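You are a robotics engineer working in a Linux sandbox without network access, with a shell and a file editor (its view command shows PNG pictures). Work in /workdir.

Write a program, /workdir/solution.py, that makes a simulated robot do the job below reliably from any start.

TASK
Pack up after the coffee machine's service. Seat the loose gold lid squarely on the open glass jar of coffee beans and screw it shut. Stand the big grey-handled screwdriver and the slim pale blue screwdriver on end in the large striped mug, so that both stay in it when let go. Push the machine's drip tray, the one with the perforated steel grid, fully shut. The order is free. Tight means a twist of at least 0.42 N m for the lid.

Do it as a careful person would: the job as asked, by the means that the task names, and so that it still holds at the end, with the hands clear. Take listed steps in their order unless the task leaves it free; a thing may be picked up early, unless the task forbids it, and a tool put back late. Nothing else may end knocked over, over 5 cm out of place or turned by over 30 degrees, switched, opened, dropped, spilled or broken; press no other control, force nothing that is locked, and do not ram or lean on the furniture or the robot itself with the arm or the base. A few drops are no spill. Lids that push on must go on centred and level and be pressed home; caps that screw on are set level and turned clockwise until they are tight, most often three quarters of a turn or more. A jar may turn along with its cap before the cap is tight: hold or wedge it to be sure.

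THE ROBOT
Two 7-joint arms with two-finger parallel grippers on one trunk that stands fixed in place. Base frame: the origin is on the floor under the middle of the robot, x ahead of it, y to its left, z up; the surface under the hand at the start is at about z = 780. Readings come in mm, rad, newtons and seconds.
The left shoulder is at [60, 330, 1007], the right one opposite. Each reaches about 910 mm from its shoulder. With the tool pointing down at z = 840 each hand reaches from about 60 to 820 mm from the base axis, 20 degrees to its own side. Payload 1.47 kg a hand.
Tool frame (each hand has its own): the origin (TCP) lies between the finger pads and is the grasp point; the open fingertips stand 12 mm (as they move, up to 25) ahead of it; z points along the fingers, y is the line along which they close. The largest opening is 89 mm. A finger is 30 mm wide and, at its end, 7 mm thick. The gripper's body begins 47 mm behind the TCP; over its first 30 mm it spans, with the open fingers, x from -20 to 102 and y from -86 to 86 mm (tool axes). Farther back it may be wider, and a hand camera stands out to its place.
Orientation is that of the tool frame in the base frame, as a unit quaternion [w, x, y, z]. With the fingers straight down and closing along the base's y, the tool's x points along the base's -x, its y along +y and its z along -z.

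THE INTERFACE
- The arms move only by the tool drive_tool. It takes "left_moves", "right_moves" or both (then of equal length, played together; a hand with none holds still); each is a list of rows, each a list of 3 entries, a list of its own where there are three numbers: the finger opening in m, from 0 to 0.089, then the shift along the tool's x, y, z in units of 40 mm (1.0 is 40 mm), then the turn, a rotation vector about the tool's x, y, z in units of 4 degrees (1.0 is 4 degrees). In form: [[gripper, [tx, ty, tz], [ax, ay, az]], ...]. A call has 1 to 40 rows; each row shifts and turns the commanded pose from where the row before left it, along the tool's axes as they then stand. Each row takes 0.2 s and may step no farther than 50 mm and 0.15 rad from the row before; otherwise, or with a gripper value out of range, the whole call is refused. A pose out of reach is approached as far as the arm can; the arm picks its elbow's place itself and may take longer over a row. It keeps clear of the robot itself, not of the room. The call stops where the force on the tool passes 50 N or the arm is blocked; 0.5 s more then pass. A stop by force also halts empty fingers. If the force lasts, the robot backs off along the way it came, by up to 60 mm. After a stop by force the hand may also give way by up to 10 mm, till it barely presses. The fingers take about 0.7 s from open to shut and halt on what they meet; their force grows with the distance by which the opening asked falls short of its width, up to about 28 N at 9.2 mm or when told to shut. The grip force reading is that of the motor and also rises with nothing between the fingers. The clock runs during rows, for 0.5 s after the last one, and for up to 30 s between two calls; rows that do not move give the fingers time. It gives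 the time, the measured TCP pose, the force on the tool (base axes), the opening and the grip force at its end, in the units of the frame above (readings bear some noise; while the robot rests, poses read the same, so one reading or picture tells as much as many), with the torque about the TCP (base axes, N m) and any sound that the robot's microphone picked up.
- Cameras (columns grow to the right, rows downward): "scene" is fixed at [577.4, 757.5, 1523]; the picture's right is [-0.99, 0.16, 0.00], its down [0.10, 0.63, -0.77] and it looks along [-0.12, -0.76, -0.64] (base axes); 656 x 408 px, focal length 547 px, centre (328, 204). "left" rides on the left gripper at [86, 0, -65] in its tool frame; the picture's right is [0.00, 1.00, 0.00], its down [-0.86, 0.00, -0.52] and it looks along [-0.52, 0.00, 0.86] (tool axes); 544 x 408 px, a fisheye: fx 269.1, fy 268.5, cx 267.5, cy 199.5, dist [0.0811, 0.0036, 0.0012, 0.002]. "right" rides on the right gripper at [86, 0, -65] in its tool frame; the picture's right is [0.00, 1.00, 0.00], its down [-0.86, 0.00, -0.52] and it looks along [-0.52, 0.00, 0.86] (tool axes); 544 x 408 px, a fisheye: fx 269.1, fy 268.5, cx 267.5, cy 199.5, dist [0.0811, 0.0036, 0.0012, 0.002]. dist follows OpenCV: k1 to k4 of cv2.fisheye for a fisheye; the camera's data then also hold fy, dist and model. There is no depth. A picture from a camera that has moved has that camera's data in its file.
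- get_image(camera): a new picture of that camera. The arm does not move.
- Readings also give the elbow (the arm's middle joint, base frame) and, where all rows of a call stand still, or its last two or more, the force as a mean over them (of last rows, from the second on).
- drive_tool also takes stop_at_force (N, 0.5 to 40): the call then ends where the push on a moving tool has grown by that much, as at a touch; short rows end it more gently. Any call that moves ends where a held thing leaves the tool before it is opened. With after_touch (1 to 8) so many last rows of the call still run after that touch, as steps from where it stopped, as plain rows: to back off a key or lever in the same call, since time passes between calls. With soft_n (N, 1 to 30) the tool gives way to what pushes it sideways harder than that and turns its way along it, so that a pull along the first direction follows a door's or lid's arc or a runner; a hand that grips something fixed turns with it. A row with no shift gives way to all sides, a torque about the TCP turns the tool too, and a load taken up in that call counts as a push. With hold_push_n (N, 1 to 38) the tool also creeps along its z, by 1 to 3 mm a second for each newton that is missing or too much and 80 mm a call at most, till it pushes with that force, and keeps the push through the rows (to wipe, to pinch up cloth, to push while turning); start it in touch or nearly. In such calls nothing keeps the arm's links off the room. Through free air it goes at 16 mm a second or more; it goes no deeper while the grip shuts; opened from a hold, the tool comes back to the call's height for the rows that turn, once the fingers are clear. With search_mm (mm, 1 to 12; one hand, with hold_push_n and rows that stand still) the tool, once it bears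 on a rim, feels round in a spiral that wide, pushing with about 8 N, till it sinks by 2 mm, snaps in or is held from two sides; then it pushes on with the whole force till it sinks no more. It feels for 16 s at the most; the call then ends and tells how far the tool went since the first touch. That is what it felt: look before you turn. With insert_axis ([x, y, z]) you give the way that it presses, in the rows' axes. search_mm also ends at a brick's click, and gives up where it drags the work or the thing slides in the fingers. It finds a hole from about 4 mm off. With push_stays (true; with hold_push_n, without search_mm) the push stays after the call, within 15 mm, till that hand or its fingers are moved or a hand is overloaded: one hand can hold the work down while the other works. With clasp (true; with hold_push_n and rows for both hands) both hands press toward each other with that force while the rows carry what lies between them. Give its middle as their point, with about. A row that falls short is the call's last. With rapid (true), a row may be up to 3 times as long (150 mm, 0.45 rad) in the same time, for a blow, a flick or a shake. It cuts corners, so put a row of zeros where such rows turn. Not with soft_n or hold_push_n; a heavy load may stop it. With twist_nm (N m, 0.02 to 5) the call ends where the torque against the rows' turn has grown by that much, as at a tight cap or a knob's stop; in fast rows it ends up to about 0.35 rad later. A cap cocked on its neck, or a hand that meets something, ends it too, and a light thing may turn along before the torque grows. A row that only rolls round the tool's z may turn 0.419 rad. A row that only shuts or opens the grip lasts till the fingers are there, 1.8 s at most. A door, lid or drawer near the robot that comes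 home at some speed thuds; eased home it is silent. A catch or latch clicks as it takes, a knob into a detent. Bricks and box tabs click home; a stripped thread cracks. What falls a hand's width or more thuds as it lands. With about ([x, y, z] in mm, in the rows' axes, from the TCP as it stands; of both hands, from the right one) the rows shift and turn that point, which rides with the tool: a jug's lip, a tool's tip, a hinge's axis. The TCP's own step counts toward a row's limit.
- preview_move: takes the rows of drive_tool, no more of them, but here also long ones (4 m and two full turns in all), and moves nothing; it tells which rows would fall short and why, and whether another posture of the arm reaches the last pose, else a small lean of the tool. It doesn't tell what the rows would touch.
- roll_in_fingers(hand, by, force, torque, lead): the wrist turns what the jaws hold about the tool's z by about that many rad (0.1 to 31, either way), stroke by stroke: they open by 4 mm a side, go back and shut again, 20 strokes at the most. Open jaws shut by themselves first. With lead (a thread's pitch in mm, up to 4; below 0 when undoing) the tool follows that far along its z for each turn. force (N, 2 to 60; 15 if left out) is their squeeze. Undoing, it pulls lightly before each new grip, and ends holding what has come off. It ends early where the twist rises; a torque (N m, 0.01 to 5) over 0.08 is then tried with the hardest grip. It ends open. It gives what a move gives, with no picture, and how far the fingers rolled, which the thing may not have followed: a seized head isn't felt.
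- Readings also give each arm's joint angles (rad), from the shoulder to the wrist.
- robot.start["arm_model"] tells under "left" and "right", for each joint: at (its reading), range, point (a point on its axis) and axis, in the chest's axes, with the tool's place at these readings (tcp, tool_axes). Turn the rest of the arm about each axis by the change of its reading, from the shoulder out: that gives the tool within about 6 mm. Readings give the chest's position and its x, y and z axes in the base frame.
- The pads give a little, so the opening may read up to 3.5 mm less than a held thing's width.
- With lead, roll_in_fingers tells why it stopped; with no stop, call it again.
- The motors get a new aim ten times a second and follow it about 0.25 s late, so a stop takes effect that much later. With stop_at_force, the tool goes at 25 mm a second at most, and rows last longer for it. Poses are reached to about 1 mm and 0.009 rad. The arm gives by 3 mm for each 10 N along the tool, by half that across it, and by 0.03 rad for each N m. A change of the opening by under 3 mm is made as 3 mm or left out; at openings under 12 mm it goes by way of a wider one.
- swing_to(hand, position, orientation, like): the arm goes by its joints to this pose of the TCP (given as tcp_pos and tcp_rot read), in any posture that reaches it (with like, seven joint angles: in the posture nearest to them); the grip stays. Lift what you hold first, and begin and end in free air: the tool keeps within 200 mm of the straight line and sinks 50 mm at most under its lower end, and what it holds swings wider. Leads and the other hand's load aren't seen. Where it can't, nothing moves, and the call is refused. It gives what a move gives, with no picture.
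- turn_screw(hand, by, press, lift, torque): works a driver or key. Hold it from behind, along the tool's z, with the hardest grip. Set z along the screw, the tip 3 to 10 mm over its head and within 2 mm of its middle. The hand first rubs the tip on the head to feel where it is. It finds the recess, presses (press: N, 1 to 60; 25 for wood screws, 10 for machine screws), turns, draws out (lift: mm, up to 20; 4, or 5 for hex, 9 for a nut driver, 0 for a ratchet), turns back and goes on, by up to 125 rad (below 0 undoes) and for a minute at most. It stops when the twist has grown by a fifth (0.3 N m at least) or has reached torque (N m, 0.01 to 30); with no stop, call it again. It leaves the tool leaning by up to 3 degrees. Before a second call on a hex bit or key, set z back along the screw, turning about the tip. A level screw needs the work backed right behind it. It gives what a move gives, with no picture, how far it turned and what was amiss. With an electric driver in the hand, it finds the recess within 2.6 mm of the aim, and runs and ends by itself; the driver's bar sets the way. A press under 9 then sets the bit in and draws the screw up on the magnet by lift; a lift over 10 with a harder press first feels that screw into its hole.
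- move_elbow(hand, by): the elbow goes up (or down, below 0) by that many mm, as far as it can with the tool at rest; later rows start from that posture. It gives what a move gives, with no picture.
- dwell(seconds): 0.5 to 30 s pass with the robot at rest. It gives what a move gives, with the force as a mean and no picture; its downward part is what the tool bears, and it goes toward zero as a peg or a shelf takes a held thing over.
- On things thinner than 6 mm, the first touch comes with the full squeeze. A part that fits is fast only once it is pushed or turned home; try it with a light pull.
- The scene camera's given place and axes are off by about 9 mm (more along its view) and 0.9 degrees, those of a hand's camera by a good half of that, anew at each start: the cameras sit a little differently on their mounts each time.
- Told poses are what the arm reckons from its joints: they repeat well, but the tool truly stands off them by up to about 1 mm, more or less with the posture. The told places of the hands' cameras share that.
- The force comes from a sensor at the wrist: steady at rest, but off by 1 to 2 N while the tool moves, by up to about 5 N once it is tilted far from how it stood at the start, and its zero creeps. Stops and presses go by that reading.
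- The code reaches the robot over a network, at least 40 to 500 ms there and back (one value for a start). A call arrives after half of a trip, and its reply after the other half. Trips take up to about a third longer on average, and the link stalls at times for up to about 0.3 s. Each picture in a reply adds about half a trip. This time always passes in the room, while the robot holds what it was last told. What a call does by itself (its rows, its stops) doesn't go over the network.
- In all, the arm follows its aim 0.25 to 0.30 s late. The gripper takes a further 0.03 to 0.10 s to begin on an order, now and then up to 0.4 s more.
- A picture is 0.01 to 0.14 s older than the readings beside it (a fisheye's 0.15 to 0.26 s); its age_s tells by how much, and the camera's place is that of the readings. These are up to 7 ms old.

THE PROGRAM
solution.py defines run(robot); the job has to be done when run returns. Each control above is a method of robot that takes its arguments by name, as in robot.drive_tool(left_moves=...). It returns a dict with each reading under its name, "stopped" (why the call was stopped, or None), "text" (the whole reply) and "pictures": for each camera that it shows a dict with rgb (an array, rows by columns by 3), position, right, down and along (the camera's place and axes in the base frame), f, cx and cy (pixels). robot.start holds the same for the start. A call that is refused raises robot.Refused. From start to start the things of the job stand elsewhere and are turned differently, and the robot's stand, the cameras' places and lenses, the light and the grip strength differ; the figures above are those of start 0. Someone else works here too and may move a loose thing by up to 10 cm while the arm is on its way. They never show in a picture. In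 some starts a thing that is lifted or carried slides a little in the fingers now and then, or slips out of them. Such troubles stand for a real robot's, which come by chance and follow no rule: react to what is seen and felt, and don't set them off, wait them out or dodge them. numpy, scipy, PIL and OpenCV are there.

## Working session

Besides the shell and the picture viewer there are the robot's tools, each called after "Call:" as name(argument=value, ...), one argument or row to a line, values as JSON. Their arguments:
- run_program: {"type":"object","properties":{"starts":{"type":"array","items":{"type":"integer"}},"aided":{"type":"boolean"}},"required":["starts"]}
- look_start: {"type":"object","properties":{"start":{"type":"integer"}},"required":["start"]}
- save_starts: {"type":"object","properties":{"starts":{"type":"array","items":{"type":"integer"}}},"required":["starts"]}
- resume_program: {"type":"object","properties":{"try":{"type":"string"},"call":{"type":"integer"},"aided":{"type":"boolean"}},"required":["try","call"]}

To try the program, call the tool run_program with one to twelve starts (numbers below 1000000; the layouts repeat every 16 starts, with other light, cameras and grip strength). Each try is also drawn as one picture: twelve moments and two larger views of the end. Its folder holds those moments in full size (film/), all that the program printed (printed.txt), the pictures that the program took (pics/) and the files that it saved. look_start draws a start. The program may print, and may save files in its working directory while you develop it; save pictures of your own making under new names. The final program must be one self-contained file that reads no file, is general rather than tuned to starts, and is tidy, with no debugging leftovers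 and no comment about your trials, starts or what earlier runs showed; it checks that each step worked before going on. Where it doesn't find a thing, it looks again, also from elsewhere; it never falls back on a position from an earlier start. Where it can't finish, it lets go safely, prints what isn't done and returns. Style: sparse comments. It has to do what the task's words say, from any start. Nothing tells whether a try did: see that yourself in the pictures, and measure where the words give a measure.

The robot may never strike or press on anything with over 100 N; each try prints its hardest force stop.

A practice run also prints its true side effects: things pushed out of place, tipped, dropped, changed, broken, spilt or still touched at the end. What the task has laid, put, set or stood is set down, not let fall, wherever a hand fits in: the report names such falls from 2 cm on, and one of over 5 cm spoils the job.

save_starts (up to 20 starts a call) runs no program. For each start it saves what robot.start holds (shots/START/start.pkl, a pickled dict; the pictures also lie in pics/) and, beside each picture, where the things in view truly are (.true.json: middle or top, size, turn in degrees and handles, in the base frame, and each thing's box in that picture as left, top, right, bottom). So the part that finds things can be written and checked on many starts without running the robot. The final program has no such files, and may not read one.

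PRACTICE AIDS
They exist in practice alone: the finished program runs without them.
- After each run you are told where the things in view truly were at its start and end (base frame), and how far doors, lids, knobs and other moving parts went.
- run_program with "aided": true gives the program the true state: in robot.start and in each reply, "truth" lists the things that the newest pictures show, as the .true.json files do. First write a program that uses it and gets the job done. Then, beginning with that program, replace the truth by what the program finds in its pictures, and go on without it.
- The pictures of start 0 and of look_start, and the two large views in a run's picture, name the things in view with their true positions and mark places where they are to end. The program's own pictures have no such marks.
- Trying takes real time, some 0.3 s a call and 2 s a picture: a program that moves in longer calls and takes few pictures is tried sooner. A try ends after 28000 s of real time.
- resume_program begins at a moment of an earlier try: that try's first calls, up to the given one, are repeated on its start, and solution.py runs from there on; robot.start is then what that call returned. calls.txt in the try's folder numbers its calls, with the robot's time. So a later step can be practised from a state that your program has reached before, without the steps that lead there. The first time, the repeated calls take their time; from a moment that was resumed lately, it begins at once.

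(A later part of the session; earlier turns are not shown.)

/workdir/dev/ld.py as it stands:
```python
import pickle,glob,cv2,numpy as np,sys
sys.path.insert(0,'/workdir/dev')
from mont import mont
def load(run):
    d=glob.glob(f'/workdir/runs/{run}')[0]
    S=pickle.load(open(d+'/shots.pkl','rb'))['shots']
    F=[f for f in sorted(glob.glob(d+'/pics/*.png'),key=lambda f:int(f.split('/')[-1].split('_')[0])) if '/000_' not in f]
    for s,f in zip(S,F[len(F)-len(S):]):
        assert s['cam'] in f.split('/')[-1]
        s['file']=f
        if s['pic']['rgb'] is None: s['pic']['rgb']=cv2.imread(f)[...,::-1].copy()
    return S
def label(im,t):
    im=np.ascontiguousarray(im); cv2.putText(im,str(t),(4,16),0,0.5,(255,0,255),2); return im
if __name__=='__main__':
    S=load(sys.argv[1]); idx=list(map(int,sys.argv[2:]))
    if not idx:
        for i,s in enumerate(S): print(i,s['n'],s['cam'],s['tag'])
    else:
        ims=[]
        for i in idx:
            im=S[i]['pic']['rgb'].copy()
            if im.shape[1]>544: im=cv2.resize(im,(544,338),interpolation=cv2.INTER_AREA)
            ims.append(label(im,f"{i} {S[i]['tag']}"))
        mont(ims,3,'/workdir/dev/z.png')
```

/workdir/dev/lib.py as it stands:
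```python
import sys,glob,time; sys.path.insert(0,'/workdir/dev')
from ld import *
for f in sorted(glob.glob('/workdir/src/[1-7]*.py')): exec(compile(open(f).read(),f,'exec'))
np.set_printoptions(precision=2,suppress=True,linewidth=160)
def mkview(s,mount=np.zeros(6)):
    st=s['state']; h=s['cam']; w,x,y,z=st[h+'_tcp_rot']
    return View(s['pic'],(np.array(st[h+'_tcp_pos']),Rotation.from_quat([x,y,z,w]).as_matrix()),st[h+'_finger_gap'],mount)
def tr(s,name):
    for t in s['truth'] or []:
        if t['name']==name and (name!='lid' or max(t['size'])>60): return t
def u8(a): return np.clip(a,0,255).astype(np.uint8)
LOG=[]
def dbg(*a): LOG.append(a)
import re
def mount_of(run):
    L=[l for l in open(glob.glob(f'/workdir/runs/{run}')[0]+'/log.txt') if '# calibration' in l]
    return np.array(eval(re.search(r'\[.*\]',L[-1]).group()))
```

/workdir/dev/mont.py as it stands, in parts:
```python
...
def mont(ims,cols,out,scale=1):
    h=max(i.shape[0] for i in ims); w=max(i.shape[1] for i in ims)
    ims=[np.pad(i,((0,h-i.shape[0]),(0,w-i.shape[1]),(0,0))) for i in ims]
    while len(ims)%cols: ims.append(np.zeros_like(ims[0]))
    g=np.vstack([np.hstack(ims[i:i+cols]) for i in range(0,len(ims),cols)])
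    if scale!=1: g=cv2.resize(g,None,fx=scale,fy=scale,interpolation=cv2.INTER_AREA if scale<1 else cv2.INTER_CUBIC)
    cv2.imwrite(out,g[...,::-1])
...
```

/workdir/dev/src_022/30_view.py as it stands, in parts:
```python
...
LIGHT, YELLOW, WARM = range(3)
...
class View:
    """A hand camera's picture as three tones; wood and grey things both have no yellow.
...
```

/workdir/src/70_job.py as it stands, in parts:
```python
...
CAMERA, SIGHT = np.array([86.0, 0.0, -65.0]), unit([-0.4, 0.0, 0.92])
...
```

Call:
run_program(
  starts=[5144,5161,5178,5195,5212,5229,5246,5263],
)

```text
start 5144: the program ran to its end; ended at 299 s after 134 calls; force stops 0; side effects: none; picture: runs/026_start5144/film.png
truly, at the start (base frame, mm): bean jar middle [550.0, 330.0, 839.0], turned -81.0 degrees; grey screwdriver middle [799.0, 220.0, 791.0], turned -178.0 degrees; striped mug middle [586.0, 41.0, 825.0], turned -149.0 degrees; blue screwdriver middle [688.0, 194.0, 787.0], turned -172.0 degrees; drip tray middle [553.0, -163.0, 805.0], slid to 115.0 (shut 0.0, open 230.0); cup size dial middle [568.0, -75.0, 1056.0], turned to 0.0 degrees (shut 0.0, open 120.0); power key middle [566.0, -128.0, 1053.0], slid to -0.0 (shut 0.0, open 2.0); coffee key middle [565.0, -156.0, 1053.0], slid to -0.0 (shut 0.0, open 2.0); lid middle [380.0, 220.0, 787.0], turned 180.0 degrees; rinse key middle [566.0, -184.0, 1053.0], slid to -0.0 (shut 0.0, open 2.0); aroma dial middle [568.0, -235.0, 1053.0], turned to 0.0 degrees (shut 0.0, open 120.0); coffee spout middle [542.0, -156.0, 927.0], slid to 0.0 (shut 0.0, open 12.0); drip grid middle [460.0, -149.0, 813.0], turned 180.0 degrees; rail bracket middle [641.0, -218.0, 1057.0], slid to 0.0 (shut 0.0, open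 8.0); torch switch middle [663.0, 335.0, 816.0], slid to -0.0 (shut 0.0, open 6.0); pocket torch middle [672.0, 339.0, 797.0], turned 20.0 degrees
truly, at the end (base frame, mm): bean jar middle [551.0, 330.0, 839.0], turned -80.0 degrees; grey screwdriver middle [627.0, 71.0, 874.0], turned 19.0 degrees; striped mug middle [586.0, 41.0, 825.0], turned -150.0 degrees; blue screwdriver middle [611.0, 54.0, 839.0], turned -47.0 degrees; drip tray middle [668.0, -163.0, 805.0], slid to -0.0 (shut 0.0, open 230.0); cup size dial middle [568.0, -75.0, 1056.0], turned to 0.0 degrees (shut 0.0, open 120.0); coffee spout middle [542.0, -156.0, 926.0], slid to 0.1 (shut 0.0, open 12.0); flat brush middle [659.0, 123.0, 784.0], turned -170.0 degrees; lid middle [551.0, 330.0, 894.0], turned -76.0 degrees; coffee machine middle [744.0, -149.0, 942.0], turned 180.0 degrees; rail bracket middle [641.0, -218.0, 1057.0], slid to 0.0 (shut 0.0, open 8.0); old outlet valve middle [796.0, 66.0, 798.0], turned 180.0 degrees; brew unit middle [702.0, -202.0, 945.0], turned 180.0 degrees; drip grid middle [575.0, -149.0, 813.0], turned 180.0 degrees; torch switch middle [663.0, 335.0, 816.0], slid to -0.0 (shut 0.0, open 6.0); syringe middle [833.0, 167.0, 788.0], turned -41.0 degrees
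truly, parts that move: drip tray slides from 0 (shut) to 230 (open) mm: 115 at the start, -0 to 115 on the way, -0 at the end; cup size dial turns from 0 (shut) to 120 (open) degrees: 0 at the start, 0 to 0 on the way, 0 at the end; power key slides from 0 (shut) to 2 (open) mm: -0 at the start, -0 to -0 on the way, -0 at the end; coffee key slides from 0 (shut) to 2 (open) mm: -0 at the start, -0 to -0 on the way, -0 at the end; rinse key slides from 0 (shut) to 2 (open) mm: -0 at the start, -0 to -0 on the way, -0 at the end; aroma dial turns from 0 (shut) to 120 (open) degrees: 0 at the start, 0 to 0 on the way, 0 at the end; coffee spout slides from 0 (shut) to 12 (open) mm: 0 at the start, 0 to 0.1 on the way, 0.1 at the end; rail bracket slides from 0 (shut) to 8 (open) mm: 0 at the start, 0 to 0 on the way, 0 at the end
all done

start 5161: the program ran to its end; ended at 358 s after 163 calls; force stops 0; side effects: none; picture: runs/026_start5161/film.png
truly, at the start (base frame, mm): bean jar middle [407.0, 328.0, 839.0], turned -5.0 degrees; grey screwdriver middle [799.0, 170.0, 791.0], turned -178.0 degrees; striped mug middle [586.0, -9.0, 825.0], turned -149.0 degrees; blue screwdriver middle [688.0, 144.0, 787.0], turned -172.0 degrees; drip tray middle [553.0, -213.0, 805.0], slid to 115.0 (shut 0.0, open 230.0); cup size dial middle [568.0, -125.0, 1056.0], turned to 0.0 degrees (shut 0.0, open 120.0); power key middle [566.0, -178.0, 1053.0], slid to -0.0 (shut 0.0, open 2.0); coffee key middle [565.0, -206.0, 1053.0], slid to -0.0 (shut 0.0, open 2.0); rinse key middle [566.0, -234.0, 1053.0], slid to -0.0 (shut 0.0, open 2.0); aroma dial middle [568.0, -285.0, 1053.0], turned to 0.0 degrees (shut 0.0, open 120.0); coffee spout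 middle [542.0, -206.0, 927.0], slid to 0.0 (shut 0.0, open 12.0); lid middle [380.0, 170.0, 787.0], turned 180.0 degrees; rail bracket middle [641.0, -268.0, 1057.0], slid to 0.0 (shut 0.0, open 8.0); drip grid middle [460.0, -199.0, 813.0], turned 180.0 degrees; torch switch middle [663.0, 285.0, 816.0], slid to -0.0 (shut 0.0, open 6.0); pocket torch middle [672.0, 289.0, 797.0], turned 20.0 degrees
truly, at the end (base frame, mm): bean jar middle [406.0, 328.0, 839.0], turned -6.0 degrees; grey screwdriver middle [608.0, 32.0, 872.0], turned 69.0 degrees; striped mug middle [586.0, -9.0, 825.0], turned -149.0 degrees; blue screwdriver middle [609.0, 3.0, 839.0], turned -43.0 degrees; drip tray middle [668.0, -213.0, 805.0], slid to -0.0 (shut 0.0, open 230.0); lid middle [406.0, 328.0, 894.0], turned -81.0 degrees; cup size dial middle [568.0, -125.0, 1056.0], turned to 0.0 degrees (shut 0.0, open 120.0); coffee spout middle [542.0, -206.0, 926.0], slid to 0.1 (shut 0.0, open 12.0); rail bracket middle [641.0, -268.0, 1057.0], slid to -0.0 (shut 0.0, open 8.0); drip grid middle [575.0, -199.0, 813.0], turned 180.0 degrees; torch switch middle [663.0, 285.0, 816.0], slid to -0.0 (shut 0.0, open 6.0); pocket torch middle [672.0, 289.0, 797.0], turned 20.0 degrees; espresso cup middle [630.0, 450.0, 808.0], turned -160.0 degrees; brew unit middle [702.0, -252.0, 945.0], turned 180.0 degrees; service door middle [697.0, -301.0, 957.0], turned to 0.0 degrees (shut 0.0, open 100.0); teaspoon middle [580.0, 570.0, 787.0], turned -128.0 degrees
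truly, parts that move: drip tray slides from 0 (shut) to 230 (open) mm: 115 at the start, -0 to 115 on the way, -0 at the end; cup size dial turns from 0 (shut) to 120 (open) degrees: 0 at the start, 0 to 0 on the way, 0 at the end; power key slides from 0 (shut) to 2 (open) mm: -0 at the start, -0 to -0 on the way, -0 at the end; coffee key slides from 0 (shut) to 2 (open) mm: -0 at the start, -0 to -0 on the way, -0 at the end; rinse key slides from 0 (shut) to 2 (open) mm: -0 at the start, -0 to -0 on the way, -0 at the end; aroma dial turns from 0 (shut) to 120 (open) degrees: 0 at the start, 0 to 0 on the way, 0 at the end; coffee spout slides from 0 (shut) to 12 (open) mm: 0 at the start, 0 to 0.1 on the way, 0.1 at the end; rail bracket slides from 0 (shut) to 8 (open) mm: 0 at the start, 0 to 0 on the way, -0 at the end
not done: the grey screwdriver was not seen standing in the mug

start 5178: the program ran to its end; ended at 292 s after 131 calls; force stops 0; side effects: none; picture: runs/026_start5178/film.png
truly, at the start (base frame, mm): bean jar middle [498.0, 406.0, 839.0], turned 179.0 degrees; grey screwdriver middle [799.0, 170.0, 791.0], turned -178.0 degrees; striped mug middle [586.0, -9.0, 825.0], turned -149.0 degrees; blue screwdriver middle [688.0, 144.0, 787.0], turned -172.0 degrees; drip tray middle [553.0, -213.0, 805.0], slid to 115.0 (shut 0.0, open 230.0); cup size dial middle [568.0, -125.0, 1056.0], turned to 0.0 degrees (shut 0.0, open 120.0); power key middle [566.0, -178.0, 1053.0], slid to -0.0 (shut 0.0, open 2.0); coffee key middle [565.0, -206.0, 1053.0], slid to -0.0 (shut 0.0, open 2.0); rinse key middle [566.0, -234.0, 1053.0], slid to -0.0 (shut 0.0, open 2.0); aroma dial middle [568.0, -285.0, 1053.0], turned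 to 0.0 degrees (shut 0.0, open 120.0); coffee spout middle [542.0, -206.0, 927.0], slid to 0.0 (shut 0.0, open 12.0); lid middle [380.0, 170.0, 787.0], turned 180.0 degrees; rail bracket middle [641.0, -268.0, 1057.0], slid to 0.0 (shut 0.0, open 8.0); drip grid middle [460.0, -199.0, 813.0], turned 180.0 degrees; torch switch middle [663.0, 285.0, 816.0], slid to -0.0 (shut 0.0, open 6.0); pocket torch middle [672.0, 289.0, 797.0], turned 20.0 degrees
truly, at the end (base frame, mm): bean jar middle [497.0, 406.0, 839.0], turned 178.0 degrees; grey screwdriver middle [629.0, 17.0, 873.0], turned 14.0 degrees; striped mug middle [586.0, -9.0, 825.0], turned -149.0 degrees; blue screwdriver middle [607.0, 1.0, 838.0], turned -48.0 degrees; drip tray middle [668.0, -213.0, 805.0], slid to -0.0 (shut 0.0, open 230.0); cup size dial middle [568.0, -125.0, 1056.0], turned to 0.0 degrees (shut 0.0, open 120.0); coffee spout middle [542.0, -206.0, 926.0], slid to 0.1 (shut 0.0, open 12.0); flat brush middle [659.0, 73.0, 784.0], turned -170.0 degrees; coffee machine middle [744.0, -199.0, 942.0], turned 180.0 degrees; old outlet valve middle [796.0, 16.0, 798.0], turned 180.0 degrees; brew unit middle [702.0, -252.0, 945.0], turned 180.0 degrees; drip grid middle [575.0, -199.0, 813.0], turned 180.0 degrees; torch switch middle [663.0, 285.0, 816.0], slid to -0.0 (shut 0.0, open 6.0); syringe middle [833.0, 117.0, 788.0], turned -41.0 degrees; service door middle [697.0, -301.0, 957.0], turned to 0.0 degrees (shut 0.0, open 100.0); pocket torch middle [672.0, 289.0, 797.0], turned 20.0 degrees
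truly, parts that move: drip tray slides from 0 (shut) to 230 (open) mm: 115 at the start, -0 to 115 on the way, -0 at the end; cup size dial turns from 0 (shut) to 120 (open) degrees: 0 at the start, 0 to 0 on the way, 0 at the end; power key slides from 0 (shut) to 2 (open) mm: -0 at the start, -0 to -0 on the way, -0 at the end; coffee key slides from 0 (shut) to 2 (open) mm: -0 at the start, -0 to -0 on the way, -0 at the end; rinse key slides from 0 (shut) to 2 (open) mm: -0 at the start, -0 to -0 on the way, -0 at the end; aroma dial turns from 0 (shut) to 120 (open) degrees: 0 at the start, 0 to 0 on the way, 0 at the end; coffee spout slides from 0 (shut) to 12 (open) mm: 0 at the start, 0 to 0.1 on the way, 0.1 at the end; rail bracket slides from 0 (shut) to 8 (open) mm: 0 at the start, 0 to 0 on the way, 0 at the end
all done

start 5195: the program ran to its end; ended at 256 s after 131 calls; force stops 0; side effects: none; picture: runs/026_start5195/film.png
truly, at the start (base frame, mm): bean jar middle [475.0, 180.0, 839.0], turned -115.0 degrees; grey screwdriver middle [749.0, 170.0, 791.0], turned -178.0 degrees; striped mug middle [536.0, -9.0, 825.0], turned -149.0 degrees; blue screwdriver middle [638.0, 144.0, 787.0], turned -172.0 degrees; drip tray middle [503.0, -212.0, 805.0], slid to 115.0 (shut 0.0, open 230.0); cup size dial middle [518.0, -125.0, 1056.0], turned to 0.0 degrees (shut 0.0, open 120.0); power key middle [516.0, -178.0, 1053.0], slid to -0.0 (shut 0.0, open 2.0); coffee key middle [515.0, -206.0, 1053.0], slid to -0.0 (shut 0.0, open 2.0); rinse key middle [516.0, -234.0, 1053.0], slid to -0.0 (shut 0.0, open 2.0); aroma dial middle [518.0, -285.0, 1053.0], turned to 0.0 degrees (shut 0.0, open 120.0); coffee spout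 middle [492.0, -206.0, 927.0], slid to 0.0 (shut 0.0, open 12.0); rail bracket middle [591.0, -268.0, 1057.0], slid to 0.0 (shut 0.0, open 8.0); drip grid middle [410.0, -199.0, 813.0], turned 180.0 degrees; lid middle [330.0, 170.0, 787.0], turned 180.0 degrees; brew unit middle [652.0, -252.0, 945.0], turned 180.0 degrees; grounds box middle [540.0, -224.0, 833.0], turned 180.0 degrees
truly, at the end (base frame, mm): bean jar middle [475.0, 180.0, 839.0], turned -116.0 degrees; grey screwdriver middle [582.0, -9.0, 872.0], turned -25.0 degrees; striped mug middle [536.0, -9.0, 825.0], turned -149.0 degrees; blue screwdriver middle [553.0, -7.0, 838.0], turned -125.0 degrees; drip tray middle [618.0, -213.0, 805.0], slid to -0.0 (shut 0.0, open 230.0); cup size dial middle [518.0, -125.0, 1056.0], turned to 0.0 degrees (shut 0.0, open 120.0); power key middle [516.0, -178.0, 1053.0], slid to -0.0 (shut 0.0, open 2.0); coffee key middle [515.0, -206.0, 1053.0], slid to -0.0 (shut 0.0, open 2.0); rinse key middle [516.0, -234.0, 1053.0], slid to -0.0 (shut 0.0, open 2.0); coffee spout middle [492.0, -206.0, 926.0], slid to 0.1 (shut 0.0, open 12.0); lid middle [475.0, 180.0, 894.0], turned -52.0 degrees; coffee machine middle [694.0, -199.0, 942.0], turned 180.0 degrees; flat brush middle [609.0, 73.0, 784.0], turned -170.0 degrees; brew unit middle [652.0, -252.0, 945.0], turned 180.0 degrees; drip grid middle [525.0, -199.0, 813.0], turned 180.0 degrees; service door middle [647.0, -301.0, 957.0], turned to 0.0 degrees (shut 0.0, open 100.0)
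truly, parts that move: drip tray slides from 0 (shut) to 230 (open) mm: 115 at the start, -0 to 115 on the way, -0 at the end; cup size dial turns from 0 (shut) to 120 (open) degrees: 0 at the start, 0 to 0 on the way, 0 at the end; power key slides from 0 (shut) to 2 (open) mm: -0 at the start, -0 to -0 on the way, -0 at the end; coffee key slides from 0 (shut) to 2 (open) mm: -0 at the start, -0 to -0 on the way, -0 at the end; rinse key slides from 0 (shut) to 2 (open) mm: -0 at the start, -0 to -0 on the way, -0 at the end; aroma dial turns from 0 (shut) to 120 (open) degrees: 0 at the start, 0 to 0 on the way, 0 at the end; coffee spout slides from 0 (shut) to 12 (open) mm: 0 at the start, 0 to 0.1 on the way, 0.1 at the end; rail bracket slides from 0 (shut) to 8 (open) mm: 0 at the start, 0 to 0 on the way, 0 at the end
all done

start 5212: the program ran to its end; ended at 542 s after 204 calls; force stops 0; side effects: none; picture: runs/026_start5212/film.png
truly, at the start (base frame, mm): bean jar middle [444.0, 348.0, 839.0], turned 91.0 degrees; grey screwdriver middle [799.0, 170.0, 791.0], turned -178.0 degrees; striped mug middle [586.0, -9.0, 825.0], turned -149.0 degrees; blue screwdriver middle [688.0, 144.0, 787.0], turned -172.0 degrees; drip tray middle [553.0, -213.0, 805.0], slid to 115.0 (shut 0.0, open 230.0); cup size dial middle [568.0, -125.0, 1056.0], turned to 0.0 degrees (shut 0.0, open 120.0); power key middle [566.0, -178.0, 1053.0], slid to -0.0 (shut 0.0, open 2.0); coffee key middle [565.0, -206.0, 1053.0], slid to -0.0 (shut 0.0, open 2.0); rinse key middle [566.0, -234.0, 1053.0], slid to -0.0 (shut 0.0, open 2.0); coffee spout middle [542.0, -206.0, 927.0], slid to 0.0 (shut 0.0, open 12.0); drip grid middle [460.0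, -199.0, 813.0], turned 180.0 degrees; rail bracket middle [641.0, -268.0, 1057.0], slid to 0.0 (shut 0.0, open 8.0); grounds box middle [590.0, -224.0, 833.0], turned 180.0 degrees; lid middle [380.0, 170.0, 787.0], turned 180.0 degrees; brew unit middle [702.0, -252.0, 945.0], turned 180.0 degrees; coffee puck middle [616.0, -197.0, 796.0], turned 180.0 degrees
truly, at the end (base frame, mm): bean jar middle [445.0, 350.0, 839.0], turned 90.0 degrees; grey screwdriver middle [622.0, 24.0, 872.0], turned 41.0 degrees; striped mug middle [586.0, -9.0, 825.0], turned -149.0 degrees; blue screwdriver middle [614.0, 3.0, 839.0], turned -59.0 degrees; drip tray middle [668.0, -213.0, 805.0], slid to -0.0 (shut 0.0, open 230.0); lid middle [445.0, 350.0, 894.0], turned -83.0 degrees; cup size dial middle [568.0, -125.0, 1056.0], turned to 0.0 degrees (shut 0.0, open 120.0); coffee spout middle [542.0, -206.0, 926.0], slid to 0.1 (shut 0.0, open 12.0); rail bracket middle [641.0, -268.0, 1057.0], slid to 0.0 (shut 0.0, open 8.0); drip grid middle [575.0, -199.0, 813.0], turned 180.0 degrees; torch switch middle [663.0, 285.0, 816.0], slid to -0.0 (shut 0.0, open 6.0); pocket torch middle [672.0, 289.0, 797.0], turned 20.0 degrees; espresso cup middle [630.0, 450.0, 808.0], turned -160.0 degrees; brew unit middle [702.0, -252.0, 945.0], turned 180.0 degrees; service door middle [697.0, -301.0, 957.0], turned to 0.0 degrees (shut 0.0, open 100.0); teaspoon middle [580.0, 570.0, 787.0], turned -128.0 degrees
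truly, parts that move: drip tray slides from 0 (shut) to 230 (open) mm: 115 at the start, -0 to 115 on the way, -0 at the end; cup size dial turns from 0 (shut) to 120 (open) degrees: 0 at the start, 0 to 0 on the way, 0 at the end; power key slides from 0 (shut) to 2 (open) mm: -0 at the start, -0 to -0 on the way, -0 at the end; coffee key slides from 0 (shut) to 2 (open) mm: -0 at the start, -0 to -0 on the way, -0 at the end; rinse key slides from 0 (shut) to 2 (open) mm: -0 at the start, -0 to -0 on the way, -0 at the end; coffee spout slides from 0 (shut) to 12 (open) mm: 0 at the start, 0 to 0.1 on the way, 0.1 at the end; rail bracket slides from 0 (shut) to 8 (open) mm: 0 at the start, 0 to 0 on the way, 0 at the end; service door turns from 0 (shut) to 100 (open) degrees: 0 at the start, 0 to 0 on the way, 0 at the end
not done: the blue screwdriver was not seen standing in the mug; the grey screwdriver was not seen standing in the mug

start 5229: the program ran to its end; ended at 286 s after 128 calls; force stops 0; side effects: none; picture: runs/026_start5229/film.png
truly, at the start (base frame, mm): bean jar middle [441.0, 340.0, 839.0], turned -162.0 degrees; grey screwdriver middle [849.0, 170.0, 791.0], turned -178.0 degrees; striped mug middle [636.0, -9.0, 825.0], turned -149.0 degrees; blue screwdriver middle [738.0, 144.0, 787.0], turned -172.0 degrees; drip tray middle [603.0, -213.0, 805.0], slid to 115.0 (shut 0.0, open 230.0); cup size dial middle [618.0, -125.0, 1056.0], turned to 0.0 degrees (shut 0.0, open 120.0); power key middle [616.0, -178.0, 1053.0], slid to -0.0 (shut 0.0, open 2.0); coffee key middle [615.0, -206.0, 1053.0], slid to -0.0 (shut 0.0, open 2.0); rinse key middle [616.0, -234.0, 1053.0], slid to -0.0 (shut 0.0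, open 2.0); lid middle [430.0, 170.0, 787.0], turned 180.0 degrees; coffee spout middle [592.0, -206.0, 927.0], slid to 0.0 (shut 0.0, open 12.0); rail bracket middle [691.0, -268.0, 1057.0], slid to 0.0 (shut 0.0, open 8.0); drip grid middle [510.0, -199.0, 813.0], turned 180.0 degrees; torch switch middle [713.0, 285.0, 816.0], slid to -0.0 (shut 0.0, open 6.0)
truly, at the end (base frame, mm): bean jar middle [440.0, 340.0, 839.0], turned -162.0 degrees; grey screwdriver middle [681.0, 14.0, 873.0], turned 9.0 degrees; striped mug middle [636.0, -9.0, 825.0], turned -149.0 degrees; blue screwdriver middle [656.0, -2.0, 838.0], turned -55.0 degrees; drip tray middle [718.0, -213.0, 805.0], slid to -0.0 (shut 0.0, open 230.0); cup size dial middle [618.0, -125.0, 1056.0], turned to 0.0 degrees (shut 0.0, open 120.0); flat brush middle [709.0, 73.0, 784.0], turned -170.0 degrees; coffee spout middle [592.0, -206.0, 926.0], slid to 0.1 (shut 0.0, open 12.0); rail bracket middle [691.0, -268.0, 1057.0], slid to 0.0 (shut 0.0, open 8.0); coffee machine middle [794.0, -199.0, 942.0], turned 180.0 degrees; old outlet valve middle [846.0, 16.0, 798.0], turned 180.0 degrees; brew unit middle [752.0, -252.0, 945.0], turned 180.0 degrees; torch switch middle [713.0, 285.0, 816.0], slid to -0.0 (shut 0.0, open 6.0); drip grid middle [625.0, -199.0, 813.0], turned 180.0 degrees; pocket torch middle [722.0, 288.0, 797.0], turned 20.0 degrees; syringe middle [883.0, 117.0, 788.0], turned -41.0 degrees
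truly, parts that move: drip tray slides from 0 (shut) to 230 (open) mm: 115 at the start, -0 to 115 on the way, -0 at the end; cup size dial turns from 0 (shut) to 120 (open) degrees: 0 at the start, 0 to 0 on the way, 0 at the end; power key slides from 0 (shut) to 2 (open) mm: -0 at the start, -0 to -0 on the way, -0 at the end; coffee key slides from 0 (shut) to 2 (open) mm: -0 at the start, -0 to -0 on the way, -0 at the end; rinse key slides from 0 (shut) to 2 (open) mm: -0 at the start, -0 to -0 on the way, -0 at the end; coffee spout slides from 0 (shut) to 12 (open) mm: 0 at the start, 0 to 0.1 on the way, 0.1 at the end; rail bracket slides from 0 (shut) to 8 (open) mm: 0 at the start, 0 to 0 on the way, 0 at the end; torch switch slides from 0 (shut) to 6 (open) mm: -0 at the start, -0 to -0 on the way, -0 at the end
all done

start 5246: the program ran to its end; ended at 266 s after 133 calls; force stops 0; side effects: none; picture: runs/026_start5246/film.png
truly, at the start (base frame, mm): bean jar middle [428.0, 345.0, 839.0], turned -56.0 degrees; grey screwdriver middle [799.0, 120.0, 791.0], turned -178.0 degrees; striped mug middle [586.0, -59.0, 825.0], turned -149.0 degrees; blue screwdriver middle [688.0, 94.0, 787.0], turned -172.0 degrees; drip tray middle [553.0, -262.0, 805.0], slid to 115.0 (shut 0.0, open 230.0); cup size dial middle [568.0, -174.0, 1056.0], turned to 0.0 degrees (shut 0.0, open 120.0); power key middle [566.0, -228.0, 1053.0], slid to -0.0 (shut 0.0, open 2.0); coffee key middle [565.0, -256.0, 1053.0], slid to -0.0 (shut 0.0, open 2.0); lid middle [380.0, 120.0, 787.0], turned -180.0 degrees; aroma dial middle [568.0, -335.0, 1053.0], turned to 0.0 degrees (shut 0.0, open 120.0); coffee spout middle [542.0, -256.0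, 927.0], slid to 0.0 (shut 0.0, open 12.0); rail bracket middle [642.0, -318.0, 1057.0], slid to 0.0 (shut 0.0, open 8.0); drip grid middle [460.0, -249.0, 813.0], turned -180.0 degrees; pocket torch middle [672.0, 239.0, 797.0], turned 20.0 degrees; espresso cup middle [630.0, 400.0, 808.0], turned -160.0 degrees; grounds box middle [590.0, -274.0, 833.0], turned -180.0 degrees
truly, at the end (base frame, mm): bean jar middle [429.0, 346.0, 839.0], turned -57.0 degrees; grey screwdriver middle [631.0, -37.0, 873.0], turned 8.0 degrees; striped mug middle [586.0, -59.0, 825.0], turned -149.0 degrees; blue screwdriver middle [606.0, -52.0, 838.0], turned -55.0 degrees; drip tray middle [668.0, -262.0, 805.0], slid to -0.0 (shut 0.0, open 230.0); cup size dial middle [568.0, -174.0, 1056.0], turned to 0.0 degrees (shut 0.0, open 120.0); coffee spout middle [542.0, -256.0, 926.0], slid to 0.1 (shut 0.0, open 12.0); flat brush middle [659.0, 24.0, 784.0], turned -170.0 degrees; rail bracket middle [642.0, -318.0, 1057.0], slid to -0.0 (shut 0.0, open 8.0); coffee machine middle [744.0, -248.0, 942.0], turned 180.0 degrees; old outlet valve middle [796.0, -34.0, 798.0], turned 180.0 degrees; brew unit middle [702.0, -302.0, 945.0], turned -180.0 degrees; torch switch middle [663.0, 236.0, 816.0], slid to -0.0 (shut 0.0, open 6.0); drip grid middle [575.0, -249.0, 813.0], turned 180.0 degrees; pocket torch middle [672.0, 239.0, 797.0], turned 20.0 degrees; syringe middle [833.0, 67.0, 788.0], turned -41.0 degrees
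truly, parts that move: drip tray slides from 0 (shut) to 230 (open) mm: 115 at the start, -0 to 115 on the way, -0 at the end; cup size dial turns from 0 (shut) to 120 (open) degrees: 0 at the start, 0 to 0 on the way, 0 at the end; power key slides from 0 (shut) to 2 (open) mm: -0 at the start, -0 to -0 on the way, -0 at the end; coffee key slides from 0 (shut) to 2 (open) mm: -0 at the start, -0 to -0 on the way, -0 at the end; aroma dial turns from 0 (shut) to 120 (open) degrees: 0 at the start, 0 to 0 on the way, 0 at the end; coffee spout slides from 0 (shut) to 12 (open) mm: 0 at the start, 0 to 0.1 on the way, 0.1 at the end; rail bracket slides from 0 (shut) to 8 (open) mm: 0 at the start, 0 to 0 on the way, -0 at the end; torch switch slides from 0 (shut) to 6 (open) mm: -0 at the start, -0 to -0 on the way, -0 at the end
all done

start 5263: the program ran to its end; ended at 254 s after 129 calls; force stops 0; side effects: none; picture: runs/026_start5263/film.png
truly, at the start (base frame, mm): bean jar middle [467.0, 278.0, 839.0], turned 21.0 degrees; grey screwdriver middle [799.0, 120.0, 791.0], turned -178.0 degrees; striped mug middle [586.0, -59.0, 825.0], turned -149.0 degrees; blue screwdriver middle [688.0, 94.0, 787.0], turned -172.0 degrees; drip tray middle [553.0, -263.0, 805.0], slid to 115.0 (shut 0.0, open 230.0); cup size dial middle [568.0, -175.0, 1056.0], turned to 0.0 degrees (shut 0.0, open 120.0); power key middle [566.0, -228.0, 1053.0], slid to -0.0 (shut 0.0, open 2.0); coffee key middle [565.0, -256.0, 1053.0], slid to -0.0 (shut 0.0, open 2.0); rinse key middle [566.0, -284.0, 1053.0], slid to -0.0 (shut 0.0, open 2.0); coffee spout middle [542.0, -256.0, 927.0], slid to 0.0 (shut 0.0, open 12.0); aroma dial middle [568.0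, -335.0, 1053.0], turned to 0.0 degrees (shut 0.0, open 120.0); drip grid middle [460.0, -249.0, 813.0], turned 180.0 degrees; grounds box middle [590.0, -274.0, 833.0], turned 180.0 degrees; lid middle [380.0, 120.0, 787.0], turned 180.0 degrees; coffee puck middle [616.0, -247.0, 796.0], turned 180.0 degrees; brew unit middle [702.0, -302.0, 945.0], turned 180.0 degrees
truly, at the end (base frame, mm): bean jar middle [466.0, 279.0, 839.0], turned 21.0 degrees; grey screwdriver middle [633.0, -45.0, 872.0], turned -2.0 degrees; striped mug middle [586.0, -59.0, 825.0], turned -149.0 degrees; blue screwdriver middle [606.0, -55.0, 839.0], turned -61.0 degrees; drip tray middle [668.0, -263.0, 805.0], slid to -0.0 (shut 0.0, open 230.0); cup size dial middle [568.0, -175.0, 1056.0], turned to 0.0 degrees (shut 0.0, open 120.0); coffee spout middle [542.0, -256.0, 926.0], slid to 0.1 (shut 0.0, open 12.0); flat brush middle [659.0, 23.0, 784.0], turned -170.0 degrees; rail bracket middle [641.0, -318.0, 1057.0], slid to -0.0 (shut 0.0, open 8.0); coffee machine middle [744.0, -249.0, 942.0], turned 180.0 degrees; brew unit middle [702.0, -302.0, 945.0], turned 180.0 degrees; old outlet valve middle [796.0, -34.0, 798.0], turned 180.0 degrees; drip grid middle [574.0, -249.0, 813.0], turned 180.0 degrees; torch switch middle [663.0, 235.0, 816.0], slid to -0.0 (shut 0.0, open 6.0); lid middle [466.0, 279.0, 894.0], turned -84.0 degrees; pocket torch middle [672.0, 239.0, 797.0], turned 20.0 degrees
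truly, parts that move: drip tray slides from 0 (shut) to 230 (open) mm: 115 at the start, -0 to 115 on the way, -0 at the end; cup size dial turns from 0 (shut) to 120 (open) degrees: 0 at the start, 0 to 0 on the way, 0 at the end; power key slides from 0 (shut) to 2 (open) mm: -0 at the start, -0 to -0 on the way, -0 at the end; coffee key slides from 0 (shut) to 2 (open) mm: -0 at the start, -0 to -0 on the way, -0 at the end; rinse key slides from 0 (shut) to 2 (open) mm: -0 at the start, -0 to -0 on the way, -0 at the end; coffee spout slides from 0 (shut) to 12 (open) mm: 0 at the start, 0 to 0.1 on the way, 0.1 at the end; aroma dial turns from 0 (shut) to 120 (open) degrees: 0 at the start, 0 to 0 on the way, 0 at the end; service door turns from 0 (shut) to 100 (open) degrees: 0 at the start, 0 to 0 on the way, -0 at the end
all done
```

```bash
cd /workdir && ls runs/026_start5161/pics/*.png | xargs -n1 basename | tr '\n' ' '; echo; ls runs/026_start5212/pics/*.png | xargs -n1 basename | tr '\n' ' '; echo; cat runs/026_start5212/pics/030_left.json; cat dev/mont.py; grep -n get_image runs/026_start5212/calls.txt | tr '\n' ';' | sed 's/ s get_image//g'
```

```text
000_left.png 000_right.png 000_scene.png 002_right.png 014_right.png 018_left.png 021_left.png 023_left.png 026_left.png 028_left.png 031_left.png 033_left.png 040_left.png 045_left.png 046_left.png 051_left.png 055_left.png 063_left.png 102_left.png 106_left.png 115_left.png 122_left.png 127_left.png 130_left.png 132_left.png 135_left.png 143_left.png 149_left.png 155_left.png 157_left.png 160_left.png 163_left.png 166_left.png 168_left.png 170_left.png 172_left.png 174_left.png 177_left.png 179_left.png 181_left.png 183_left.png 186_left.png 189_left.png 191_left.png 193_left.png 195_left.png 198_left.png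 
000_left.png 000_right.png 000_scene.png 002_right.png 015_right.png 018_left.png 021_left.png 023_left.png 026_left.png 028_left.png 031_left.png 033_left.png 038_left.png 043_left.png 044_left.png 049_left.png 053_left.png 061_left.png 106_left.png 110_left.png 120_left.png 127_left.png 134_left.png 139_left.png 141_left.png 143_left.png 146_left.png 148_left.png 151_left.png 153_left.png 155_left.png 158_left.png 160_left.png 162_left.png 165_left.png 167_left.png 170_left.png 172_left.png 174_left.png 176_left.png 179_left.png 181_left.png 184_left.png 192_left.png 198_left.png 204_left.png 206_left.png 208_left.png 211_left.png 214_left.png 216_left.png 218_left.png 220_left.png 222_left.png 225_left.png 227_left.png 229_left.png 231_left.png 233_left.png 236_left.png 238_left.png 240_left.png 242_left.png 244_left.png 
import pickle,sys,cv2,numpy as np
def mont(ims,cols,out,scale=1):
    h=max(i.shape[0] for i in ims); w=max(i.shape[1] for i in ims)
    ims=[np.pad(i,((0,h-i.shape[0]),(0,w-i.shape[1]),(0,0))) for i in ims]
    while len(ims)%cols: ims.append(np.zeros_like(ims[0]))
    g=np.vstack([np.hstack(ims[i:i+cols]) for i in range(0,len(ims),cols)])
    if scale!=1: g=cv2.resize(g,None,fx=scale,fy=scale,interpolation=cv2.INTER_AREA if scale<1 else cv2.INTER_CUBIC)
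    cv2.imwrite(out,g[...,::-1])
if __name__=='__main__':
    S=pickle.load(open(sys.argv[1]+'/shots.pkl','rb'))['shots']
    idx=list(map(int,sys.argv[2:])) or range(len(S))
    ims=[]
    for i in idx:
        im=S[i]['pic']['rgb'].copy()
        if im.shape[1]>544: im=cv2.resize(im,(544,338),interpolation=cv2.INTER_AREA)
        cv2.putText(im,f"{i} {S[i]['tag']}",(4,16),0,0.55,(255,0,255),2); ims.append(im)
    mont(ims,3,'/workdir/dev/z.png')
2:2 2.3;11:11 28.1;14:14 32.7;16:16 37.0;18:18 41.3;20:20 43.9;22:22 48.0;24:24 61.5;26:26 64.1;30:30 69.6;34:34 76.7;35:35 77.2;39:39 83.8;42:42 87.3;48:48 101.5;84:84 175.8;87:87 180.0;96:96 199.5;101:101 213.8;107:107 230.9;111:111 244.5;113:113 248.4;115:115 252.2;117:117 257.7;119:119 266.9;121:121 271.3;123:123 273.9;125:125 278.0;127:127 292.4;129:129 301.6;131:131 305.9;133:133 308.4;135:135 312.5;137:137 326.9;139:139 336.1;141:141 340.6;143:143 343.1;145:145 347.2;147:147 361.0;150:150 365.3;157:157 382.0;162:162 396.6;167:167 405.2;169:169 409.1;171:171 414.2;174:174 425.0;176:176 432.8;178:178 437.2;180:180 441.6;182:182 444.1;184:184 448.2;186:186 480.5;188:188 484.8;190:190 489.3;192:192 491.8;194:194 496.0;196:196 526.2;198:198 530.5;200:200 534.8;202:202 537.3;204:204 541.5;cat: runs/026_start5212/pics/030_left.json: No such file or directory
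```

```bash
cd /workdir && cat runs/026_start5212/pics/139_left.json; python3 - <<'E'
import sys; sys.path.insert(0,'dev')
from mont import mont
import cv2,numpy as np
ims=[]
for r,ks in (('026_start5212',[139,141,143,146,206,208]),('026_start5161',[157,160,163])):
    for k in ks:
        im=cv2.imread(f'runs/{r}/pics/{k:03d}_left.png')[...,::-1][20:320,110:430].copy()
        cv2.putText(im,f'{r[-4:]} {k}',(4,16),0,0.5,(255,0,255),2); ims.append(im)
mont(ims,3,'dev/z.png',1.25)
E
```

```text
{"position": [640.7, 69.5, 1147.4], "right": [0.8673, -0.4978, 0.0004], "down": [-0.447, -0.7785, 0.4406], "along": [-0.219, -0.3823, -0.8977], "f": 269.1, "cx": 267.5, "cy": 199.5, "fy": 268.5, "dist": [0.0811, 0.0036, 0.0012, 0.002], "model": "fisheye", "age_s": 0.207}
```

View /workdir/dev/z.png

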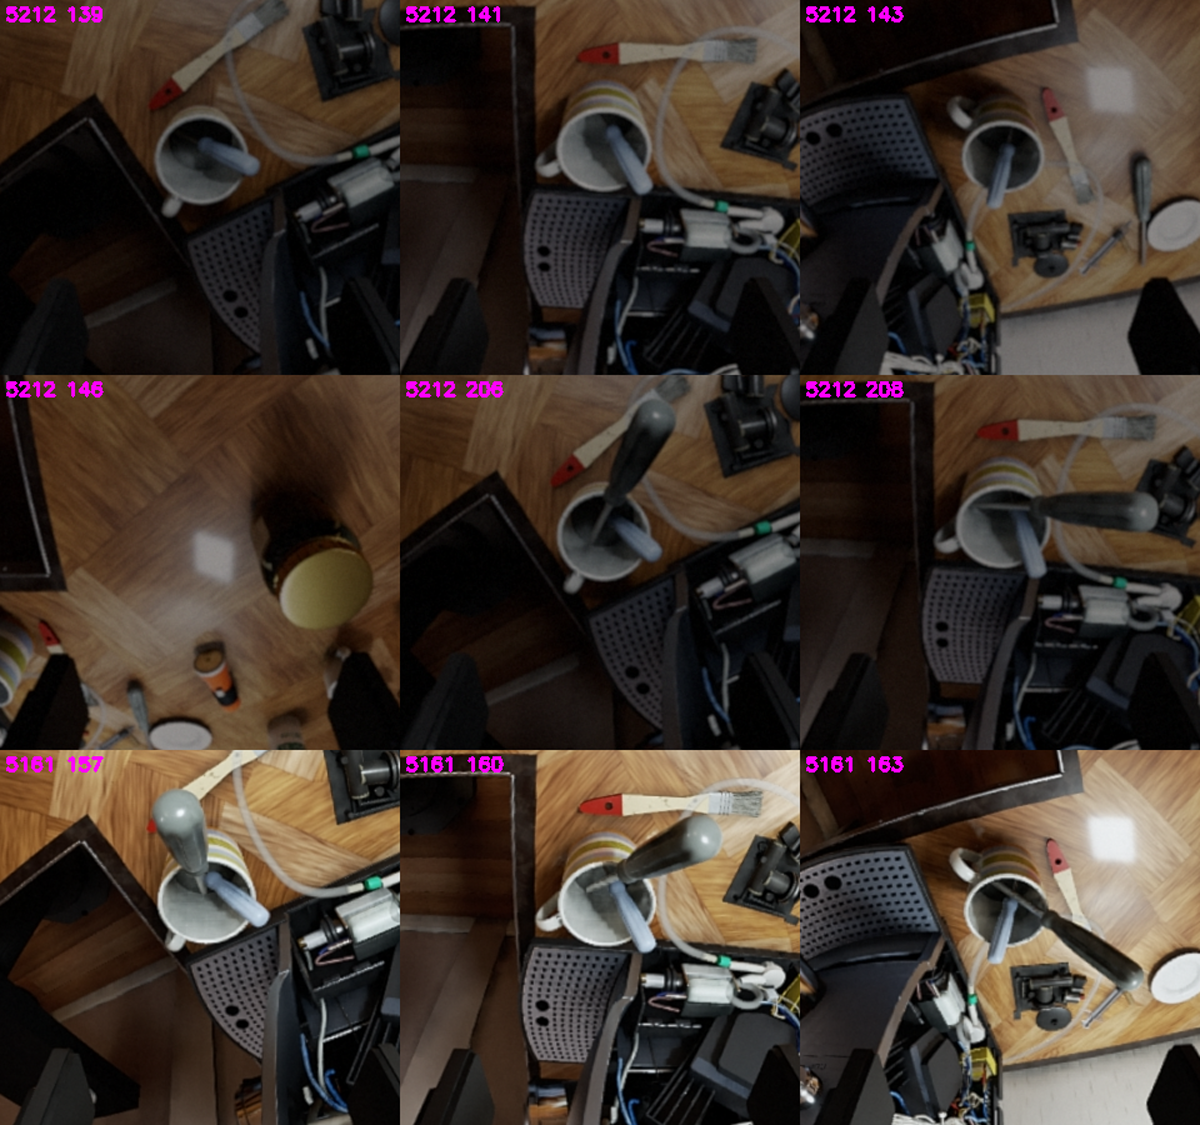

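```bash
cd /workdir && ls shots | wc -l && ls shots | tr '\n' ' ' && ls shots/$(ls shots | head -1) shots/$(ls shots | head -1)/pics; du -sh shots runs; df -h /workdir | tail -1
cat > dev/fl.py <<'E'
from lib import *
import json,os
CAM_R=np.column_stack([[0,1,0],[-0.86,0,-0.52],[-0.52,0,0.86]]); CAM_R=Rotation.from_matrix(CAM_R).as_matrix()
def pic(f):
    d=json.load(open(f[:-4]+'.json')); d['rgb']=cv2.imread(f)[...,::-1].copy(); return d
def hand_of(d):
    A=Rotation.from_matrix(np.column_stack([d[k] for k in ('right','down','along')])).as_matrix(); R=A@CAM_R.T
    return np.array(d['position'])-R@CAMERA,R
def files(run,cam='left'):
    d=glob.glob(f'/workdir/runs/{run}')[0]
    return [f for f in sorted(glob.glob(d+f'/pics/*_{cam}.png')) if '/000_' not in f]
def fview(f,gap=89,*a):
    d=pic(f); return View(d,hand_of(d),gap,*a)
E
cd dev && cat > t_exp.py <<'E'
from fl import *
rows=[]
for run in sorted(glob.glob('/workdir/runs/0[12]*')):
    r=run.split('/')[-1]
    if r[:3] not in ('016','019','020','021','022','023','024','025','026'): continue
    F=files(r)[:5]
    V=[fview(f) for f in F]
    t=np.vstack([v.tones[v.free>0] for v in V])
    wood=t[t[:,WARM]>np.median(t[:,WARM])]
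    s=cv2.imread(run+'/pics/000_left.png')
    rr=cv2.imread(files(r,'right')[0])
    rows.append((np.median(wood[:,0]),r,np.percentile(t[:,0],[50,75,90,99]).round(2).tolist(),round(float(np.log(s.mean(2)+12).mean()),2),round(float(np.log(rr.mean(2)+12).mean()),2)))
rows.sort()
for k,x in enumerate(rows):
    if k<8 or k>len(rows)-6 or k%8==0: print(k,round(float(x[0]),2),*x[1:])
E
python3 t_exp.py
```

```text
16
0 1 10 11 12 13 14 15 2 3 4 5 6 7 8 9 shots/0:
pics
start.pkl

shots/0/pics:
000_left.json
000_left.png
000_left.true.json
000_right.json
000_right.png
000_right.true.json
000_scene.json
000_scene.png
000_scene.true.json
51M	shots
2.0G	runs
/dev/vda        252G  3.4G   78G   5% /
0 4.07 026_start5212 [4.1, 4.37, 4.58, 4.94] 3.72 3.98
1 4.55 016_start221 [4.59, 4.86, 5.06, 5.36] 4.29 3.91
2 4.57 022_start8 [4.6, 4.9, 5.14, 5.48] 4.25 3.93
3 4.57 021_start8 [4.6, 4.9, 5.14, 5.48] 4.25 3.93
4 4.58 025_start5025 [4.62, 4.86, 5.04, 5.41] 4.46 3.98
5 4.59 023_start3 [4.68, 4.94, 5.12, 5.47] 4.37 4.1
6 4.59 021_start3 [4.69, 4.95, 5.15, 5.5] 4.37 3.98
7 4.6 023_start412 [4.66, 4.91, 5.11, 5.42] 4.38 4.12
8 4.6 020_start412 [4.66, 4.91, 5.1, 5.45] 4.38 4.13
16 4.65 020_start416 [4.72, 4.98, 5.19, 5.46] 4.35 4.1
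24 4.68 025_start5076 [4.71, 5.01, 5.24, 5.57] 4.46 4.01
32 4.7 026_start5246 [4.77, 5.03, 5.24, 5.53] 4.49 4.16
40 4.72 020_start420 [4.78, 5.08, 5.28, 5.56] 4.55 4.18
48 4.76 021_start15 [4.83, 5.06, 5.25, 5.54] 4.61 4.13
53 4.83 020_start415 [4.91, 5.14, 5.34, 5.58] 4.63 4.13
54 4.84 026_start5195 [4.91, 5.16, 5.34, 5.59] 4.52 4.11
55 4.85 026_start5263 [4.92, 5.16, 5.36, 5.58] 4.6 4.14
56 4.85 020_start411 [4.93, 5.17, 5.34, 5.59] 4.68 4.29
57 4.89 016_start209 [4.94, 5.19, 5.41, 5.58] 4.57 4.03
```

Call:
save_starts(
  starts=[6000,6016,6032,6048,6064,6080,6096,6112,6128,6144,6160,6176,6192,6208,6224,6240,6256,6272,6288,6304],
)

```text
shots/6000: start.pkl, pics/000_scene.true.json, pics/000_right.true.json, pics/000_left.true.json
shots/6016: start.pkl, pics/000_scene.true.json, pics/000_right.true.json, pics/000_left.true.json
shots/6032: start.pkl, pics/000_scene.true.json, pics/000_right.true.json, pics/000_left.true.json
shots/6048: start.pkl, pics/000_scene.true.json, pics/000_right.true.json, pics/000_left.true.json
shots/6064: start.pkl, pics/000_scene.true.json, pics/000_right.true.json, pics/000_left.true.json
shots/6080: start.pkl, pics/000_scene.true.json, pics/000_right.true.json, pics/000_left.true.json
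shots/6096: start.pkl, pics/000_scene.true.json, pics/000_right.true.json, pics/000_left.true.json
shots/6112: start.pkl, pics/000_scene.true.json, pics/000_right.true.json, pics/000_left.true.json
shots/6128: start.pkl, pics/000_scene.true.json, pics/000_right.true.json, pics/000_left.true.json
shots/6144: start.pkl, pics/000_scene.true.json, pics/000_right.true.json, pics/000_left.true.json
shots/6160: start.pkl, pics/000_scene.true.json, pics/000_right.true.json, pics/000_left.true.json
shots/6176: start.pkl, pics/000_scene.true.json, pics/000_right.true.json, pics/000_left.true.json
shots/6192: start.pkl, pics/000_scene.true.json, pics/000_right.true.json, pics/000_left.true.json
shots/6208: start.pkl, pics/000_scene.true.json, pics/000_right.true.json, pics/000_left.true.json
shots/6224: start.pkl, pics/000_scene.true.json, pics/000_right.true.json, pics/000_left.true.json
shots/6240: start.pkl, pics/000_scene.true.json, pics/000_right.true.json, pics/000_left.true.json
shots/6256: start.pkl, pics/000_scene.true.json, pics/000_right.true.json, pics/000_left.true.json
shots/6272: start.pkl, pics/000_scene.true.json, pics/000_right.true.json, pics/000_left.true.json
shots/6288: start.pkl, pics/000_scene.true.json, pics/000_right.true.json, pics/000_left.true.json
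shots/6304: start.pkl, pics/000_scene.true.json, pics/000_right.true.json, pics/000_left.true.json
```

Call:
save_starts(
  starts=[7000,7001,7002,7003,7004,7005,7006,7007,7008,7009,7010,7011,7012,7013,7014,7015,7016,7017,7018,7019],
)

```text
shots/7000: start.pkl, pics/000_scene.true.json, pics/000_right.true.json, pics/000_left.true.json
shots/7001: start.pkl, pics/000_scene.true.json, pics/000_right.true.json, pics/000_left.true.json
shots/7002: start.pkl, pics/000_scene.true.json, pics/000_right.true.json, pics/000_left.true.json
shots/7003: start.pkl, pics/000_scene.true.json, pics/000_right.true.json, pics/000_left.true.json
shots/7004: start.pkl, pics/000_scene.true.json, pics/000_right.true.json, pics/000_left.true.json
shots/7005: start.pkl, pics/000_scene.true.json, pics/000_right.true.json, pics/000_left.true.json
shots/7006: start.pkl, pics/000_scene.true.json, pics/000_right.true.json, pics/000_left.true.json
shots/7007: start.pkl, pics/000_scene.true.json, pics/000_right.true.json, pics/000_left.true.json
shots/7008: start.pkl, pics/000_scene.true.json, pics/000_right.true.json, pics/000_left.true.json
shots/7009: start.pkl, pics/000_scene.true.json, pics/000_right.true.json, pics/000_left.true.json
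shots/7010: start.pkl, pics/000_scene.true.json, pics/000_right.true.json, pics/000_left.true.json
shots/7011: start.pkl, pics/000_scene.true.json, pics/000_right.true.json, pics/000_left.true.json
shots/7012: start.pkl, pics/000_scene.true.json, pics/000_right.true.json, pics/000_left.true.json
shots/7013: start.pkl, pics/000_scene.true.json, pics/000_right.true.json, pics/000_left.true.json
shots/7014: start.pkl, pics/000_scene.true.json, pics/000_right.true.json, pics/000_left.true.json
shots/7015: start.pkl, pics/000_scene.true.json, pics/000_right.true.json, pics/000_left.true.json
shots/7016: start.pkl, pics/000_scene.true.json, pics/000_right.true.json, pics/000_left.true.json
shots/7017: start.pkl, pics/000_scene.true.json, pics/000_right.true.json, pics/000_left.true.json
shots/7018: start.pkl, pics/000_scene.true.json, pics/000_right.true.json, pics/000_left.true.json
shots/7019: start.pkl, pics/000_scene.true.json, pics/000_right.true.json, pics/000_left.true.json
```

Call:
save_starts(
  starts=[7020,7021,7022,7023,7024,7025,7026,7027,7028,7029,7030,7031,7032,7033,7034,7035,7036,7037,7038,7039],
)

```text
shots/7020: start.pkl, pics/000_scene.true.json, pics/000_right.true.json, pics/000_left.true.json
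shots/7021: start.pkl, pics/000_scene.true.json, pics/000_right.true.json, pics/000_left.true.json
shots/7022: start.pkl, pics/000_scene.true.json, pics/000_right.true.json, pics/000_left.true.json
shots/7023: start.pkl, pics/000_scene.true.json, pics/000_right.true.json, pics/000_left.true.json
shots/7024: start.pkl, pics/000_scene.true.json, pics/000_right.true.json, pics/000_left.true.json
shots/7025: start.pkl, pics/000_scene.true.json, pics/000_right.true.json, pics/000_left.true.json
shots/7026: start.pkl, pics/000_scene.true.json, pics/000_right.true.json, pics/000_left.true.json
shots/7027: start.pkl, pics/000_scene.true.json, pics/000_right.true.json, pics/000_left.true.json
shots/7028: start.pkl, pics/000_scene.true.json, pics/000_right.true.json, pics/000_left.true.json
shots/7029: start.pkl, pics/000_scene.true.json, pics/000_right.true.json, pics/000_left.true.json
shots/7030: start.pkl, pics/000_scene.true.json, pics/000_right.true.json, pics/000_left.true.json
shots/7031: start.pkl, pics/000_scene.true.json, pics/000_right.true.json, pics/000_left.true.json
shots/7032: start.pkl, pics/000_scene.true.json, pics/000_right.true.json, pics/000_left.true.json
shots/7033: start.pkl, pics/000_scene.true.json, pics/000_right.true.json, pics/000_left.true.json
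shots/7034: start.pkl, pics/000_scene.true.json, pics/000_right.true.json, pics/000_left.true.json
shots/7035: start.pkl, pics/000_scene.true.json, pics/000_right.true.json, pics/000_left.true.json
shots/7036: start.pkl, pics/000_scene.true.json, pics/000_right.true.json, pics/000_left.true.json
shots/7037: start.pkl, pics/000_scene.true.json, pics/000_right.true.json, pics/000_left.true.json
shots/7038: start.pkl, pics/000_scene.true.json, pics/000_right.true.json, pics/000_left.true.json
shots/7039: start.pkl, pics/000_scene.true.json, pics/000_right.true.json, pics/000_left.true.json
```

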